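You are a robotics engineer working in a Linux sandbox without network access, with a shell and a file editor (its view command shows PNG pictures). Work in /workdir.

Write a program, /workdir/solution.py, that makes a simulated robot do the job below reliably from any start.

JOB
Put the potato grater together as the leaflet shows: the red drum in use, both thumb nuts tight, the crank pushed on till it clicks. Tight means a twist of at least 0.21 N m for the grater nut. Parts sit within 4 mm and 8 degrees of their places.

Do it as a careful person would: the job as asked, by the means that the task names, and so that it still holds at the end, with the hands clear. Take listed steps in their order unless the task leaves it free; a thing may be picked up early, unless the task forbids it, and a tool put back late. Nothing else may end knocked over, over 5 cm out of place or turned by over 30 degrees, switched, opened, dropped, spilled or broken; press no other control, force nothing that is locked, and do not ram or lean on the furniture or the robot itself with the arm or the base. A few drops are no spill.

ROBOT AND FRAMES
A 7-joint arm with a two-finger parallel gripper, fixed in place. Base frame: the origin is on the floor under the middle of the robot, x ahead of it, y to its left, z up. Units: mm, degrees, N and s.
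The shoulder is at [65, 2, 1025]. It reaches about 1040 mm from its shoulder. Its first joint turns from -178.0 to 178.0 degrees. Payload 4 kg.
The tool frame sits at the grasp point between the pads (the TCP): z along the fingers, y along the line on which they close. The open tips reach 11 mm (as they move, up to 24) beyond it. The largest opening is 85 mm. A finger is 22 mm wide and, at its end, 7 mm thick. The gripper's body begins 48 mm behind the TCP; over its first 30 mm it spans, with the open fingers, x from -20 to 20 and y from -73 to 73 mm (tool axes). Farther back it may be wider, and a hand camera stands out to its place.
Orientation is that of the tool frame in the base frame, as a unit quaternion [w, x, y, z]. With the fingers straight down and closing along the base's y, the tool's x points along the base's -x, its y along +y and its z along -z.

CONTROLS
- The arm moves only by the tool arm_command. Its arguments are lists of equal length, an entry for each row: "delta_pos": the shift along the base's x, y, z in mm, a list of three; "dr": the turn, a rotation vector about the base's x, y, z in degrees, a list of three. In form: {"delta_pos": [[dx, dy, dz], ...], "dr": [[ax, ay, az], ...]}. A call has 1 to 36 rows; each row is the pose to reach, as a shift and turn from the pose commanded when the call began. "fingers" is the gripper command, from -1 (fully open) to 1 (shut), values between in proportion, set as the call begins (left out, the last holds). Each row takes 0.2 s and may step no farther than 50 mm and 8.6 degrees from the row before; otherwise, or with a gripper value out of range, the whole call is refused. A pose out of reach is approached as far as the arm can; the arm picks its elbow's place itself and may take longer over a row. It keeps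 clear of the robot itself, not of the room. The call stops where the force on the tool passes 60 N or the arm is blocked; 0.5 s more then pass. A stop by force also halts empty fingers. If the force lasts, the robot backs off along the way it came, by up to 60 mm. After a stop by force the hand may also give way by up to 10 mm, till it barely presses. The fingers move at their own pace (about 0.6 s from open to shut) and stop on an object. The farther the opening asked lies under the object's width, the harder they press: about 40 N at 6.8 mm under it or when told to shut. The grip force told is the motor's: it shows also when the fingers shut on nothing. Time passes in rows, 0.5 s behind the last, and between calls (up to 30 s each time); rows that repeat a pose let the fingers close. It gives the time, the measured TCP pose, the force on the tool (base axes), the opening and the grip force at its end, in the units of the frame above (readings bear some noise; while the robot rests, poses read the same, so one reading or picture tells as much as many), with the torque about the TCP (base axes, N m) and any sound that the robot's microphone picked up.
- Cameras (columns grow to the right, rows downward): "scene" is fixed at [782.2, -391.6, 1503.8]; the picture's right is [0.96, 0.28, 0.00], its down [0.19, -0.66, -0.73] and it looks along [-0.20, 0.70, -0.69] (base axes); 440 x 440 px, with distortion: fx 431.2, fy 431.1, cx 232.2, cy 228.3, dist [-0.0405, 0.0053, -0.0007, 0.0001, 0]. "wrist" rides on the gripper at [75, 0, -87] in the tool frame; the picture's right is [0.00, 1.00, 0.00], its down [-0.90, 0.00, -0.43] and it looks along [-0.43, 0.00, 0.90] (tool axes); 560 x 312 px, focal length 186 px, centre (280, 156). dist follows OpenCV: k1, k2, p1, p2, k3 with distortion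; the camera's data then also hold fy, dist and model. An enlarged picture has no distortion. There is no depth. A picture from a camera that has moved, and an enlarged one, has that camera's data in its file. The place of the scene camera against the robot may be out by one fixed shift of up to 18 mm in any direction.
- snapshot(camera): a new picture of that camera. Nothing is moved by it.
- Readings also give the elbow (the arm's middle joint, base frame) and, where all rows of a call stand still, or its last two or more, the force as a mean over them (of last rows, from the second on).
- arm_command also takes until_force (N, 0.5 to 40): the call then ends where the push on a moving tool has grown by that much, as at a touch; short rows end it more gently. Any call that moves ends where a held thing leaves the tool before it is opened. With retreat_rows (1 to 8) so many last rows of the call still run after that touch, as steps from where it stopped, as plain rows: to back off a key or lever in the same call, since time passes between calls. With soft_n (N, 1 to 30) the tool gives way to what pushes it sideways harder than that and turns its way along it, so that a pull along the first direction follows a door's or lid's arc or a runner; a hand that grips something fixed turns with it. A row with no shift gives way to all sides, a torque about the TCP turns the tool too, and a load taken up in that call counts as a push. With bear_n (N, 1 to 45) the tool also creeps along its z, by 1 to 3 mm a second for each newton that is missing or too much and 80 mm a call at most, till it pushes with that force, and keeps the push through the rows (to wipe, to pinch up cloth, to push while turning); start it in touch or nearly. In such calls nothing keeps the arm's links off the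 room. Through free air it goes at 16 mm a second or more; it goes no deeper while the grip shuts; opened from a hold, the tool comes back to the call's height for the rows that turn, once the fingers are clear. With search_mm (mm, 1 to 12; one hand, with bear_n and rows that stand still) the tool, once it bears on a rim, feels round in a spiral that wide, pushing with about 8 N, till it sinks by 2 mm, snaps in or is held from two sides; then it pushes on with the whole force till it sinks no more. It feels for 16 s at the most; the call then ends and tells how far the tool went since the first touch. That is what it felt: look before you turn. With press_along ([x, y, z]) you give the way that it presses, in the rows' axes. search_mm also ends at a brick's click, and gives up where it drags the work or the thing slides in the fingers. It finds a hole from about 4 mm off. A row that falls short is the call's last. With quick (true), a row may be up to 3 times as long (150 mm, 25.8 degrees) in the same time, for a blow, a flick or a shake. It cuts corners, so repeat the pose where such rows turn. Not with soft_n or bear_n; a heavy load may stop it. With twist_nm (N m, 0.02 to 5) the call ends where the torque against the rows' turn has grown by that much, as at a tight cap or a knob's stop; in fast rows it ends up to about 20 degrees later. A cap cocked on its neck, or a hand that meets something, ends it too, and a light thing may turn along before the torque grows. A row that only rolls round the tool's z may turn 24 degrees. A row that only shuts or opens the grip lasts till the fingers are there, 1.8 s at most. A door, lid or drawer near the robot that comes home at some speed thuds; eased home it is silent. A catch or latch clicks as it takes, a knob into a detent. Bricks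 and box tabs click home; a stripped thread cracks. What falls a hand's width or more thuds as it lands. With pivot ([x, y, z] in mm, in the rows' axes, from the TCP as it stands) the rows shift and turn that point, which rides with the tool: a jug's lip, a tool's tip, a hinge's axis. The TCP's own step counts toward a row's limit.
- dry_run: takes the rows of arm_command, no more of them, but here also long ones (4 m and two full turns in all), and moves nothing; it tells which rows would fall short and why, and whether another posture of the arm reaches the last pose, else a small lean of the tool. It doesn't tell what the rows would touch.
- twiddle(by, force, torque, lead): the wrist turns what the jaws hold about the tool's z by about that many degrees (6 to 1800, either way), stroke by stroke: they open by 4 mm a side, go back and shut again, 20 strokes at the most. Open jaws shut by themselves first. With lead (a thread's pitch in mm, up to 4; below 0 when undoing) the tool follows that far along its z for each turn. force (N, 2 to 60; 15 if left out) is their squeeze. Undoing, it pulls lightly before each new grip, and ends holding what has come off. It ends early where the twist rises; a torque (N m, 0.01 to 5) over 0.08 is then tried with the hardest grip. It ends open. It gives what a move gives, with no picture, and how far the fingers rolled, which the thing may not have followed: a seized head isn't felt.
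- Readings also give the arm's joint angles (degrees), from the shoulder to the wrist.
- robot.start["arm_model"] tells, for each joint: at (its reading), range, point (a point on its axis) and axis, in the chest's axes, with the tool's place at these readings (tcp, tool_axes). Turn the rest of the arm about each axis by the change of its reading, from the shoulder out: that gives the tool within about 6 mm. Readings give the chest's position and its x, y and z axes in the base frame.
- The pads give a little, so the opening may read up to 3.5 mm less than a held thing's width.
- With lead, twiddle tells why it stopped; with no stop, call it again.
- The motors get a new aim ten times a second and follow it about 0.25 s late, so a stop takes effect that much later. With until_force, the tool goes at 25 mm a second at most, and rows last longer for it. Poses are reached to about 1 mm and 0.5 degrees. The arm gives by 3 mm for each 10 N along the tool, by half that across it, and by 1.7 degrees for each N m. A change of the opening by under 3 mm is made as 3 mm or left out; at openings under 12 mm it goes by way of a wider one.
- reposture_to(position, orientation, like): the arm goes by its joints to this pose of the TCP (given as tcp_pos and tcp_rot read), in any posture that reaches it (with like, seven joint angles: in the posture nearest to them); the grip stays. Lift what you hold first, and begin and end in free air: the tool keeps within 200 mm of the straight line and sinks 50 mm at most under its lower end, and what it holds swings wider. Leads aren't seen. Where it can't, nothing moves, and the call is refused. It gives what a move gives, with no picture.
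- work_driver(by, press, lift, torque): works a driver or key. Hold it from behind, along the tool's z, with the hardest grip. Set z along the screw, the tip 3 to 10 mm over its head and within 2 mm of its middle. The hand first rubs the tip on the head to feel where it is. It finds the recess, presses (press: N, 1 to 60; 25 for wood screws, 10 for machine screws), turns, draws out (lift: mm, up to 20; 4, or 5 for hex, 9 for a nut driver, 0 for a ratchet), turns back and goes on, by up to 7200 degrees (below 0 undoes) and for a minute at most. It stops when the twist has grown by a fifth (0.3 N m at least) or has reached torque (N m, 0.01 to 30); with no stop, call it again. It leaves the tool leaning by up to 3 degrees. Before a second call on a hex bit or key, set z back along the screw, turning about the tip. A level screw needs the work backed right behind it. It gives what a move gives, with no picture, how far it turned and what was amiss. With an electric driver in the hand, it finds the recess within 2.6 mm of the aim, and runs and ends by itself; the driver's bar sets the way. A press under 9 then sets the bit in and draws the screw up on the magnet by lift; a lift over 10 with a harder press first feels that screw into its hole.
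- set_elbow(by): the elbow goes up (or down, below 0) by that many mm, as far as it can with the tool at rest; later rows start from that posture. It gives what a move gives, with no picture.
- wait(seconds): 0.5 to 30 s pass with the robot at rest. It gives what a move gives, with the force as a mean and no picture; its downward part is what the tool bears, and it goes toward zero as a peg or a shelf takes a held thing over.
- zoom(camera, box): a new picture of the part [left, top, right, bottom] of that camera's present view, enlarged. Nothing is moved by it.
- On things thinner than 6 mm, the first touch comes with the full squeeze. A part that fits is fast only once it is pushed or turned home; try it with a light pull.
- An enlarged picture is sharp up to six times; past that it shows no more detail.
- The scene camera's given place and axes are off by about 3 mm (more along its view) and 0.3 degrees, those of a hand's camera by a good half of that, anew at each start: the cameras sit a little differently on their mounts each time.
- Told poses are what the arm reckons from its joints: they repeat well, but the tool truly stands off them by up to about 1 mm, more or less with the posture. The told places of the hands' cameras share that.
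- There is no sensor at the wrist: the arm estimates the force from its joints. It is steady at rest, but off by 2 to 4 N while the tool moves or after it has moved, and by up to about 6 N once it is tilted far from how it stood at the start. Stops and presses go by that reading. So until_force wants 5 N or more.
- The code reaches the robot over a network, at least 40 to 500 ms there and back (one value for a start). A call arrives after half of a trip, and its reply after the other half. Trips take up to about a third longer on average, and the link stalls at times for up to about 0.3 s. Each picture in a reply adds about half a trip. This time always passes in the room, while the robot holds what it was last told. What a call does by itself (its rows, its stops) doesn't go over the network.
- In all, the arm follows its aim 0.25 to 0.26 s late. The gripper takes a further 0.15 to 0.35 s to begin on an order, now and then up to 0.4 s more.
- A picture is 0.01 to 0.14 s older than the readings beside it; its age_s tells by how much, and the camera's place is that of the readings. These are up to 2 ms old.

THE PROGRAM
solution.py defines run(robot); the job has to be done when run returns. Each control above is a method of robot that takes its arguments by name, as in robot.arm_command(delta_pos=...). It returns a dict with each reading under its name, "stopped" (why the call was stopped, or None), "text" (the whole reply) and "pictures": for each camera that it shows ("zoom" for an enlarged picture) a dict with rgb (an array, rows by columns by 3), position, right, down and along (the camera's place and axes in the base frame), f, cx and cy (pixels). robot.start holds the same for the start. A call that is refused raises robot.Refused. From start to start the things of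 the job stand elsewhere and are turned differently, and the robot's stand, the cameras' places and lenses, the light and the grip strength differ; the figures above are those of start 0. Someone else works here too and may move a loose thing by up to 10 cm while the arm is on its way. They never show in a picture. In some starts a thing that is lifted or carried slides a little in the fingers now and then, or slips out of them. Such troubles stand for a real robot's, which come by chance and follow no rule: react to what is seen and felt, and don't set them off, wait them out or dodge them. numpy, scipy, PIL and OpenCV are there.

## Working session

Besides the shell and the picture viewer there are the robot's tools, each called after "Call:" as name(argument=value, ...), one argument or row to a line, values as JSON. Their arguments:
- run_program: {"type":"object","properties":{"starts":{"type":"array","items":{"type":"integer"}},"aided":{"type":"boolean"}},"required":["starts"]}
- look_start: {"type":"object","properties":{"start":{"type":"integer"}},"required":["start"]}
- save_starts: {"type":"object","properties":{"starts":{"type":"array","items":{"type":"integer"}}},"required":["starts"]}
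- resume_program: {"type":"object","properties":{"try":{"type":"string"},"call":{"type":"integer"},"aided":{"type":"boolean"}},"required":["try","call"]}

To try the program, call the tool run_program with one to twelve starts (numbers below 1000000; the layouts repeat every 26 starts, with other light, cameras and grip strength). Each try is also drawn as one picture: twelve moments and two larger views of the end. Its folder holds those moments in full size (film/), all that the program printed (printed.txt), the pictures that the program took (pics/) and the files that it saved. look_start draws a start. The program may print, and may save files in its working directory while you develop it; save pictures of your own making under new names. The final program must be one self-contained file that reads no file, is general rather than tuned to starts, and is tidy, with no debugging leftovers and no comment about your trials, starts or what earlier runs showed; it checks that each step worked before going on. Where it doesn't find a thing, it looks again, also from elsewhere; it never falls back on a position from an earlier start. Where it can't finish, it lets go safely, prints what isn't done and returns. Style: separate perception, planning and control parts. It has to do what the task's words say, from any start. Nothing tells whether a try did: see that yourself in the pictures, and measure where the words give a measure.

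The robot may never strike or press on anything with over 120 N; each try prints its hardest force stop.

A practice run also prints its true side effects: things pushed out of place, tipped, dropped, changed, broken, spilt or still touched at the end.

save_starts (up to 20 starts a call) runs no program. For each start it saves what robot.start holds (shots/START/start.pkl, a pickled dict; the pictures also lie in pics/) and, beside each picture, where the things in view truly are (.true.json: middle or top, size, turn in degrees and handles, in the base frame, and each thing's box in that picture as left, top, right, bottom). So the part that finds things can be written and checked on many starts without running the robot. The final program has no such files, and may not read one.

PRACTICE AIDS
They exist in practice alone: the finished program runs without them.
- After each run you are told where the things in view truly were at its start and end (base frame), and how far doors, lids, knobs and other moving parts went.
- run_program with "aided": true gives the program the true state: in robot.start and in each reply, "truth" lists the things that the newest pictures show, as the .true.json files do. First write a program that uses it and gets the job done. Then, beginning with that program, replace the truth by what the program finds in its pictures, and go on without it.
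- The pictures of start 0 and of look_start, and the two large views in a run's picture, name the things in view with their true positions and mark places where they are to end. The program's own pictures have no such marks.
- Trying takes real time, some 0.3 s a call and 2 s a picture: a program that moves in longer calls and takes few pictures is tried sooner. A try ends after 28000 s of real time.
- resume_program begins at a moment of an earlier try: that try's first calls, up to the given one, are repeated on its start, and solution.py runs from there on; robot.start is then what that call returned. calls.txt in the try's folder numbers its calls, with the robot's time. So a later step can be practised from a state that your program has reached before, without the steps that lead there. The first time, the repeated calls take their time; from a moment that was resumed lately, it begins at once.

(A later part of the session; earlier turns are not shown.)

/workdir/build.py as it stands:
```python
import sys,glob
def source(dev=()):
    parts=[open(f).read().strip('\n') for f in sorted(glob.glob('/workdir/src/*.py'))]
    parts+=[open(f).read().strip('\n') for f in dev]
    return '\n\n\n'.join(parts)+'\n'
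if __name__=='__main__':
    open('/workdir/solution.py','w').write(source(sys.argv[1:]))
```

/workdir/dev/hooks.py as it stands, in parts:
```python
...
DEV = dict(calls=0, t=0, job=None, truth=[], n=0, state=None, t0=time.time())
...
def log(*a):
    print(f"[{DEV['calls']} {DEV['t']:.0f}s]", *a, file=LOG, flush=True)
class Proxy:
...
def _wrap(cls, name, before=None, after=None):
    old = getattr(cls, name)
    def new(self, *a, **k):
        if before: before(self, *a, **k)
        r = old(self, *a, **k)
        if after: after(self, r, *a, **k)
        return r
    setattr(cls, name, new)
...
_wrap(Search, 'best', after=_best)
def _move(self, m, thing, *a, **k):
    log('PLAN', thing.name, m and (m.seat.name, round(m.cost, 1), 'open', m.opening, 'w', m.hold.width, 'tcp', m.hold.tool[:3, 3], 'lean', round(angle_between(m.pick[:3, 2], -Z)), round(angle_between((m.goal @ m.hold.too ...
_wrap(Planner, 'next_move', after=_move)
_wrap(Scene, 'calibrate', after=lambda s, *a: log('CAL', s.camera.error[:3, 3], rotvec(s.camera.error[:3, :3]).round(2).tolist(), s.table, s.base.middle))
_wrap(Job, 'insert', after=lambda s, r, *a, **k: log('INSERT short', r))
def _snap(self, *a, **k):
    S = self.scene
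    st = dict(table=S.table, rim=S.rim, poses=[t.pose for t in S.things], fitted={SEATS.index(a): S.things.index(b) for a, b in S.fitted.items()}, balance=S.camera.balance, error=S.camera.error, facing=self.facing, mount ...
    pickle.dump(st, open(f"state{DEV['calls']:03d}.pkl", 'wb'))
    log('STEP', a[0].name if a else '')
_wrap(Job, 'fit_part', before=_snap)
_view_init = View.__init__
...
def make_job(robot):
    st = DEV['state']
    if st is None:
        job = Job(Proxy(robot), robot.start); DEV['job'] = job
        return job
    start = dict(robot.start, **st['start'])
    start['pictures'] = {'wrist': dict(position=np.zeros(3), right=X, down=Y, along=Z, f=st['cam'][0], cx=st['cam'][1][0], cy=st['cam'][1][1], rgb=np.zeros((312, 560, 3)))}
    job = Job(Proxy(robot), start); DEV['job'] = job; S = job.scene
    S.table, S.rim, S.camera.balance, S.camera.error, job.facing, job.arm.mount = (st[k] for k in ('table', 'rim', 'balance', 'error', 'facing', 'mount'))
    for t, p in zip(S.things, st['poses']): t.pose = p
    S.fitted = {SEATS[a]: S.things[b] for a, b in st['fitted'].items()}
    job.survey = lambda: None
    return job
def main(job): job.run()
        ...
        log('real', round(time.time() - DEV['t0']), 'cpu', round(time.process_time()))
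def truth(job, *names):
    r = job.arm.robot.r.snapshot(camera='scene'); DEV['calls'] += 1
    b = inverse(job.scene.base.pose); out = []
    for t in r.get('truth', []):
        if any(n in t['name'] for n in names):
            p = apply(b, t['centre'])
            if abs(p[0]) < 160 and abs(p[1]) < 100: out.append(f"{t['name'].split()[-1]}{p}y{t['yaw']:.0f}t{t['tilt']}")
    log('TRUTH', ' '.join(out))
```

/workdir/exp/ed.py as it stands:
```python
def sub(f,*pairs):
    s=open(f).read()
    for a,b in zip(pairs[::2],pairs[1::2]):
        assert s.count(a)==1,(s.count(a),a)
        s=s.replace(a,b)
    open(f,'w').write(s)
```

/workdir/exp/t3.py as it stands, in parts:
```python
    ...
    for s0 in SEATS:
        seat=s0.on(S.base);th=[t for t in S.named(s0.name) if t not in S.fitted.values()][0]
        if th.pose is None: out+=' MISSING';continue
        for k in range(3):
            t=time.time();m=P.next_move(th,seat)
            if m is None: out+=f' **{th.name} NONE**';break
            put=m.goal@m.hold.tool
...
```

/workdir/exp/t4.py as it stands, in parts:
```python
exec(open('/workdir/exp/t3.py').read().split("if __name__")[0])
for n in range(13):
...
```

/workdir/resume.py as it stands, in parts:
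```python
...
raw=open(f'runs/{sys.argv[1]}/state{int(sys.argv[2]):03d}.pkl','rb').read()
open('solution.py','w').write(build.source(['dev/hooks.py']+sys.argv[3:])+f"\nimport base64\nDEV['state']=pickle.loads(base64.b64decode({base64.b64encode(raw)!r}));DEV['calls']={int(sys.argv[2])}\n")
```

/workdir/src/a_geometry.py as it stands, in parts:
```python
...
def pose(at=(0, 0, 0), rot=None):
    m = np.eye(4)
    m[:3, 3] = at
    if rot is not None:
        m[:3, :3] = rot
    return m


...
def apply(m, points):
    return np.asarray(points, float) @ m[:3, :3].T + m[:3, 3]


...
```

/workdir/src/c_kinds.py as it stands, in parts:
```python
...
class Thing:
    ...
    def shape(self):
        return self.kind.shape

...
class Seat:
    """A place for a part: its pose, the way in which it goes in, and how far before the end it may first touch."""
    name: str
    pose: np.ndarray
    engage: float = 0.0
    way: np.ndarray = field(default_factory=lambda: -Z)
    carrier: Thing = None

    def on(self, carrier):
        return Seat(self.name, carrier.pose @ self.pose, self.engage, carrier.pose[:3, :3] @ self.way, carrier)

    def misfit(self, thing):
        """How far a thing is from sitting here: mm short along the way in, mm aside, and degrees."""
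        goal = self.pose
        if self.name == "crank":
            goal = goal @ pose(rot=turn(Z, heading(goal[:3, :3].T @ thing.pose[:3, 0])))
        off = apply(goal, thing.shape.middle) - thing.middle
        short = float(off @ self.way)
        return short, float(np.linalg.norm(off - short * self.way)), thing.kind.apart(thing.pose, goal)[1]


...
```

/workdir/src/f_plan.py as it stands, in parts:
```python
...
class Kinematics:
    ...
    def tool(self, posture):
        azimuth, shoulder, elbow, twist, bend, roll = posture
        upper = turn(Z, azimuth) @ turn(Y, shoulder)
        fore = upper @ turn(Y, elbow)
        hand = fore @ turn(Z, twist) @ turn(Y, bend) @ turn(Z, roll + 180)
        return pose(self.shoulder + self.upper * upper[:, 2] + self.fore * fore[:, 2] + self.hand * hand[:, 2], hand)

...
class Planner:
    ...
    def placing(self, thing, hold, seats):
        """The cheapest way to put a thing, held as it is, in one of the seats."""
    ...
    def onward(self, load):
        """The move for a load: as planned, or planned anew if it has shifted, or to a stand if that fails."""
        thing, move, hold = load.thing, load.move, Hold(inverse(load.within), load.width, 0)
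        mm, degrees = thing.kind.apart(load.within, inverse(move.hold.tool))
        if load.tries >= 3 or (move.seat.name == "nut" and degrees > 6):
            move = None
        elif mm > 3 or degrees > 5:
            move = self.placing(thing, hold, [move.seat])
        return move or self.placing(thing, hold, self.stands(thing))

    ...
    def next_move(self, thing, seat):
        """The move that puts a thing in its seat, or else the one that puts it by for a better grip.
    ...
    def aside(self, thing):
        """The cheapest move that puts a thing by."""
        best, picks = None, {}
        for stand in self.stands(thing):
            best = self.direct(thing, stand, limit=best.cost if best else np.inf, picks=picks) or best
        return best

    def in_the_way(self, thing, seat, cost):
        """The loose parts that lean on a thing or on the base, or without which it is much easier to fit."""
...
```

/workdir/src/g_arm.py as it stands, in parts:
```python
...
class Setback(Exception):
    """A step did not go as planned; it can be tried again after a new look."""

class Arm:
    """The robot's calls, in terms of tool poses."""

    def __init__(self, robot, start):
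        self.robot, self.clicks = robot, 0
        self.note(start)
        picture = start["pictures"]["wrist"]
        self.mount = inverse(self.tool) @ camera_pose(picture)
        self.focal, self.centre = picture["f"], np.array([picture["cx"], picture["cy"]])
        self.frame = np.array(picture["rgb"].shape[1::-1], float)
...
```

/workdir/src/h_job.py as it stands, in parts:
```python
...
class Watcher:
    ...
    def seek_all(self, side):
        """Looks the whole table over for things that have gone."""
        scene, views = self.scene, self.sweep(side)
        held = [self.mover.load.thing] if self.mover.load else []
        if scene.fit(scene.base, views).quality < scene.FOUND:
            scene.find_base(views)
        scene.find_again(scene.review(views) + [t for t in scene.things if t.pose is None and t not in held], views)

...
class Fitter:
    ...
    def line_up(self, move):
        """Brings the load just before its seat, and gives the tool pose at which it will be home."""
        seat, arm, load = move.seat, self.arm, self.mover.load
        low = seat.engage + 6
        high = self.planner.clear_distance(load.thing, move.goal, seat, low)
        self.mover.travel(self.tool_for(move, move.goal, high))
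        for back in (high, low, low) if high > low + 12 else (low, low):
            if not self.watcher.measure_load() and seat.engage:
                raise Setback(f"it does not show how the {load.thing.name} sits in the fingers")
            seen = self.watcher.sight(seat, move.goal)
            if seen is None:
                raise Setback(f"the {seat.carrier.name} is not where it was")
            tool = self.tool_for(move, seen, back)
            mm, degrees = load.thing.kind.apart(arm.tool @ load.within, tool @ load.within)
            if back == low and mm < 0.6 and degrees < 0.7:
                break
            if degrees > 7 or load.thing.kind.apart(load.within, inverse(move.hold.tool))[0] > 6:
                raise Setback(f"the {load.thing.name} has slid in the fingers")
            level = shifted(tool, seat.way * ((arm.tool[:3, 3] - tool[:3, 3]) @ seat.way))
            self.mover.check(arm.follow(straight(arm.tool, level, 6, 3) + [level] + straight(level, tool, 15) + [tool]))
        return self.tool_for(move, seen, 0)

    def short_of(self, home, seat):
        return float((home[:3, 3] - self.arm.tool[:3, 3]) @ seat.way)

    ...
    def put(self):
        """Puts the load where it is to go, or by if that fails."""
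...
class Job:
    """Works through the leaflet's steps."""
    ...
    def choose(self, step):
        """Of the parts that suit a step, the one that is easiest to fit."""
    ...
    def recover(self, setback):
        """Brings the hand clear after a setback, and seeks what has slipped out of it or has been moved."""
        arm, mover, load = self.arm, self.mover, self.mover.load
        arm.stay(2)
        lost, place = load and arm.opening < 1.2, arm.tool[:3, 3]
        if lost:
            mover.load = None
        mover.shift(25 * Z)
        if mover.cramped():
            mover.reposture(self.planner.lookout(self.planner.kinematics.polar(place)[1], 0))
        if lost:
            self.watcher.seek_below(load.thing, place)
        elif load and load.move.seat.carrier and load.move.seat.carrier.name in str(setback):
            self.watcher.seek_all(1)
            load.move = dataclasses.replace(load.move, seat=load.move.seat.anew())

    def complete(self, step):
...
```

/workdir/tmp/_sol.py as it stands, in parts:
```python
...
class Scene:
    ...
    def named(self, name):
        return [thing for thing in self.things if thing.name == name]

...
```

```bash
cd /workdir && wc -c runs/013_start5/printed.txt; ls runs/013_start5/film runs/013_start5/pics | head -30 | tr '\n' ' '; du -sh runs/008_start5; df -h . | tail -n 1
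python3 - <<'E'
exec(open('exp/ed.py').read())
sub('src/c_kinds.py',
'''    carrier: Thing = None

    def on(self, carrier):
        return Seat(self.name, carrier.pose @ self.pose, self.engage, carrier.pose[:3, :3] @ self.way, carrier)
''','''    carrier: Thing = None
    pattern: "Seat" = None

    def on(self, carrier):
        """This seat, given in the frame of a base or board, where that stands now."""
        return Seat(self.name, carrier.pose @ self.pose, self.engage, carrier.pose[:3, :3] @ self.way, carrier, self)
''')
sub('src/f_plan.py',
'''        if load.tries >= 3 or (move.seat.name == "nut" and degrees > 6):
            move = None
        elif mm > 3 or degrees > 5:
            move = self.placing(thing, hold, [move.seat])
''','''        seat = move.seat.pattern.on(move.seat.carrier) if move.seat.carrier else move.seat
        if load.tries >= 3 or (seat.name == "nut" and hold.tool[2, 2] > -0.995):
            move = None
        elif mm > 3 or degrees > 5 or not np.allclose(seat.pose, move.seat.pose):
            move = self.placing(thing, hold, [seat])
''')
sub('src/g_arm.py','''class Arm:
''','''class SeatGone(Setback):
    """The base or board that a thing is to go on is not where it was."""


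class Arm:
''')
sub('src/h_job.py','''raise Setback(f"the {seat.carrier.name} is not where it was")''','''raise SeatGone(f"the {seat.carrier.name} is not where it was")''',
'''        elif load and load.move.seat.carrier and load.move.seat.carrier.name in str(setback):
            self.watcher.seek_all(1)
            load.move = dataclasses.replace(load.move, seat=load.move.seat.anew())
''','''        elif isinstance(setback, SeatGone) and load.tries > 1:
            self.watcher.seek_all(1)
''')
sub('dev/hooks.py',
'''def _move(self, m, thing, *a, **k):
''','''def _move(self, m, thing, *a, **k):
    if isinstance(m, tuple): m = m[0]
''',
'''_wrap(Planner, 'next_move', after=_move)
''','''_wrap(Planner, 'next_move', after=_move)
_wrap(Planner, 'aside', after=_move)
_wrap(Planner, 'placing', after=_move)
_wrap(Planner, 'in_the_way', after=lambda s, r, *a: r and log('INTHEWAY', [t.name for t in r]))
''',
'''_wrap(Job, 'insert', after=lambda s, r, *a, **k: log('INSERT short', r))
''','''_wrap(Fitter, 'slide_in', after=lambda s, r, home, seat, *a, **k: log('INSERT', seat.name, 'short', round(s.short_of(home, seat), 1)))
_wrap(Seat, 'misfit', after=lambda s, r, t: log('MISFIT', t.name, np.round(r, 1)) if r[1] < 30 else None)
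''',
'''facing=self.facing,''','''facing=self.watcher.facing, fast=[S.things.index(t) for t in self.fitter.fast],''',
'''start={k: self.start[k] for''','''start={k: DEV['start'][k] for''',
'''    log('STEP', a[0].name if a else '')
_wrap(Job, 'fit_part', before=_snap)''','''    log('STEP', a[0].name if a else '')
_wrap(Job, 'complete', before=_snap, after=lambda s, *a: DEV['truth'] and truth(s))''',
'''        job = Job(Proxy(robot), robot.start); DEV['job'] = job
''','''        job = Job(Proxy(robot), robot.start); DEV['job'] = job; DEV['start'] = robot.start
''',
'''rgb=np.zeros((312, 560, 3)))}
    job = Job(Proxy(robot), start); DEV['job'] = job; S = job.scene
''','''rgb=np.zeros((312, 560, 3), np.uint8))}
    start['pictures']['scene'] = start['pictures']['wrist']
    job = Job(Proxy(robot), start); DEV['job'] = job; S = job.scene; DEV['start'] = start
''','S.camera.error, job.facing, job','S.camera.error, job.watcher.facing, job',
'''    job.survey = lambda: None
''','''    job.watcher.survey = lambda: None
    job.fitter.fast = {S.things[k] for k in st.get('fast', [])}
''')
s=open('dev/hooks.py').read()
s=s[:s.index('def truth(')]+'''def truth(job, final=False):
    T = job.arm.robot.r.snapshot(camera='scene').get('truth', []); DEV['calls'] += 1
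    T = T + [t for t in DEV['truth'] if not any(t['name'] == u['name'] and np.linalg.norm(np.subtract(t['centre'], u['centre'])) < 20 for u in T)]
    names = {'plate':'side plate','block':'bearing block','yellow drum':'fine drum','blue drum':'medium drum','red drum':'coarse drum','dish':'catch dish','chute':'feed chute','pusher':'potato pusher','brush':'drum brush','nut':'grater nut','crank':'grater crank'}
    B = [t for t in T if t['name'] == 'grater base']
    if B: DEV['base'] = B[0]
    if 'base' not in DEV: return
    b = job.scene.base.pose; out = []; worst = 0
    off = apply(b, job.scene.base.shape.middle) - DEV['base']['centre'] + (0, 0, -.5)
    for step, thing in job.scene.fitted.items():
        c = apply(b @ step.pose, thing.shape.middle) - off
        L = [t for t in T if t['name'] == names[step.name]]
        if not L: out.append(step.name + '?'); continue
        t = min(L, key=lambda t: np.linalg.norm(c - t['centre'])); d = b[:3, :3].T @ (t['centre'] - c); tilt = min(t['tilt'], abs(t['tilt'] - 90))
        worst = max(worst, np.linalg.norm(d))
        if np.linalg.norm(d) > 2 or tilt > 2: out.append(f"{step.name}{d}t{tilt}")
    log('TRUTH', len(job.scene.fitted), f'worst {worst:.1f}', 'baseoff', off, ' '.join(out))
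'''
open('dev/hooks.py','w').write(s)
s=open('exp/t3.py').read()
s=s.replace("m=P.next_move(th,seat)\n","m,c=P.next_move(th,seat)\n            for o in P.in_the_way(th,seat,c):\n                a=P.aside(o);out+=f' <{o.name} in way: {a and a.seat.name}>'\n                if a: S.put(o,a.goal);m,c=P.next_move(th,seat);break\n")
s=s.replace("th=[t for t in S.named(s0.name) if t not in S.fitted.values()][0]","th=Job.choose(type('J',(),dict(scene=S,planner=P)),s0)")
open('exp/t3.py','w').write(s)
E
(python3 exp/t3.py 0 1 2 3 4 5 > tmp/o1 2>&1 &  python3 exp/t3.py 6 7 8 9 10 11 > tmp/o2 2>&1; wait); cat tmp/o1 tmp/o2
```

```text
0 runs/013_start5/printed.txt
runs/013_start5/film: 00_617s.png 01_648s.png 02_651s.png 03_652s.png 04_653s.png 05_655s.png 06_657s.png 07_659s.png 08_660s.png 09_661s.png 10_668s.png 11_668s.png  runs/013_start5/pics: 395_zoom.json 395_zoom.png 400_zoom.json 400_zoom.png 401_zoom.json 401_zoom.png 403_zoom.json 403_zoom.png 404_zoom.json 404_zoom.png 408_zoom.json 408_zoom.png 412_zoom.json 412_zoom.png 414_zoom.json 74M	runs/008_start5
/dev/vda        252G  1.9G   80G   3% /
0: pla(0,0,0) pla(0,0,0) dis(1,1,0) red(1,14,15) blo>spot(1,5,0) blo(11,45,45) blo>spot(5,31,30) blo(3,0,0) chu(2,15,15) nut(0,1,0) nut>spot(9,43,45) nut(0,0,0) <blue drum in way: socket> cra(5,1,0) pus(1,7,15) bru(0,2,0) blu(0,0,0) yel(0,1,0) 7s
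1: pla(0,1,0) pla(0,0,0) dis(1,0,0) red(2,14,15) blo(3,2,0) blo(3,4,0) chu(1,15,15) nut>spot(8,2,45) nut(1,0,0) nut>spot(5,16,30) nut(1,0,0) cra(9,2,0) pus(0,1,0) bru(0,1,0) blu(0,0,0) yel(0,1,0) 5s
2: pla(1,0,0) pla(2,0,0) dis(2,1,0) red(1,15,15) blo(3,1,0) blo(12,45,45) chu(0,0,0) nut(0,1,0) nut>spot(2,11,15) nut(1,0,0) cra(5,1,0) pus(0,1,0) bru(0,5,0) blu(1,0,0) yel(14,32,60) 3s
3: pla(0,0,0) pla(0,0,0) dis(1,1,0) red(1,16,15) blo(3,5,0) blo(3,7,0) chu(0,2,0) nut>spot(8,12,45) nut(0,0,0) nut>spot(2,14,15) nut(0,0,0) cra(3,2,30) pus(0,0,0) bru(0,0,0) blu(0,0,0) yel>cradle(2,15,0) yel(12,45,45) 4s
4: pla(0,0,0) pla(0,0,0) dis(1,1,0) red(1,15,15) blo(3,1,0) **block NONE** chu(0,1,0) nut(2,1,0) nut>spot(4,27,30) nut(0,0,0) <blue drum in way: socket> cra(6,5,15) pus(0,0,0) bru(0,1,0) blu(0,0,0) yel(10,59,30) 5s
5: pla(0,0,0) pla(0,0,0) dis(1,0,0) red(1,14,15) blo(3,1,0) blo(3,4,0) chu(0,0,0) nut(0,4,0) nut>spot(10,24,45) nut(1,0,0) cra(4,2,15) pus(0,1,0) bru(0,4,0) blu(0,1,0) yel(0,1,0) 3s
6: pla(0,0,0) <yellow drum in way: None> **plate NONE** dis(1,1,0) red(1,14,15) blo(3,2,0) blo(3,2,15) chu(1,15,15) nut(1,1,0) nut>spot(5,27,30) nut(1,0,0) <yellow drum in way: cradle> cra(5,1,0) pus(0,1,0) <blue drum in way: socket> bru(0,5,0) blu(0,0,0) yel>socket(11,30,60) yel(0,0,0) 4s
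7: pla(0,0,0) pla(0,0,0) dis(1,1,0) red(1,14,15) blo(3,1,0) blo(3,16,0) chu(1,15,15) nut>spot(1,13,15) nut(0,0,0) **nut NONE** cra(5,1,0) pus(0,4,0) bru(0,3,0) blu(0,0,0) yel(0,0,0) 3s
8: pla(0,0,0) pla(0,0,0) dis(1,0,0) red(1,15,15) blo(4,2,0) **block NONE** chu(1,15,15) nut>spot(3,16,15) nut(0,0,0) nut>spot(6,28,30) nut(1,0,0) cra(4,3,15) pus(0,0,0) bru(0,2,0) blu(0,0,0) yel(13,42,60) 4s
9: pla(0,0,0) pla(2,0,0) dis(1,0,0) red(1,16,15) blo(3,4,0) blo>spot(2,11,30) blo(3,0,0) chu(0,2,0) nut(0,2,0) nut>spot(2,9,15) nut(0,0,0) cra(3,3,30) pus(0,1,0) bru(0,1,0) blu(0,0,0) yel>socket(14,33,60) yel(0,0,0) 4s
10: pla(0,0,0) pla(0,0,0) dis(1,16,0) red(1,15,15) blo(3,2,0) blo(3,7,0) chu(0,0,0) nut>spot(2,14,15) nut(0,0,0) nut>spot(5,21,30) nut(0,0,0) cra(4,12,15) pus(0,1,0) bru(0,1,0) blu(0,0,0) yel(0,1,0) 3s
11: pla(0,0,0) pla(0,0,0) dis(1,2,0) red(1,17,15) blo(3,5,0) blo>spot(12,47,45) blo(3,0,0) chu(0,0,0) nut>spot(2,14,15) nut(1,0,0) **nut NONE** cra(4,3,30) <blue drum in way: cradle> pus(0,2,0) bru(0,1,0) blu(12,30,60) yel(0,0,0) 5s
```

```bash
cd /workdir && python3 build.py dev/hooks.py && python3 -m pyflakes solution.py 2>/dev/null | head
```

```text
(no output)
```

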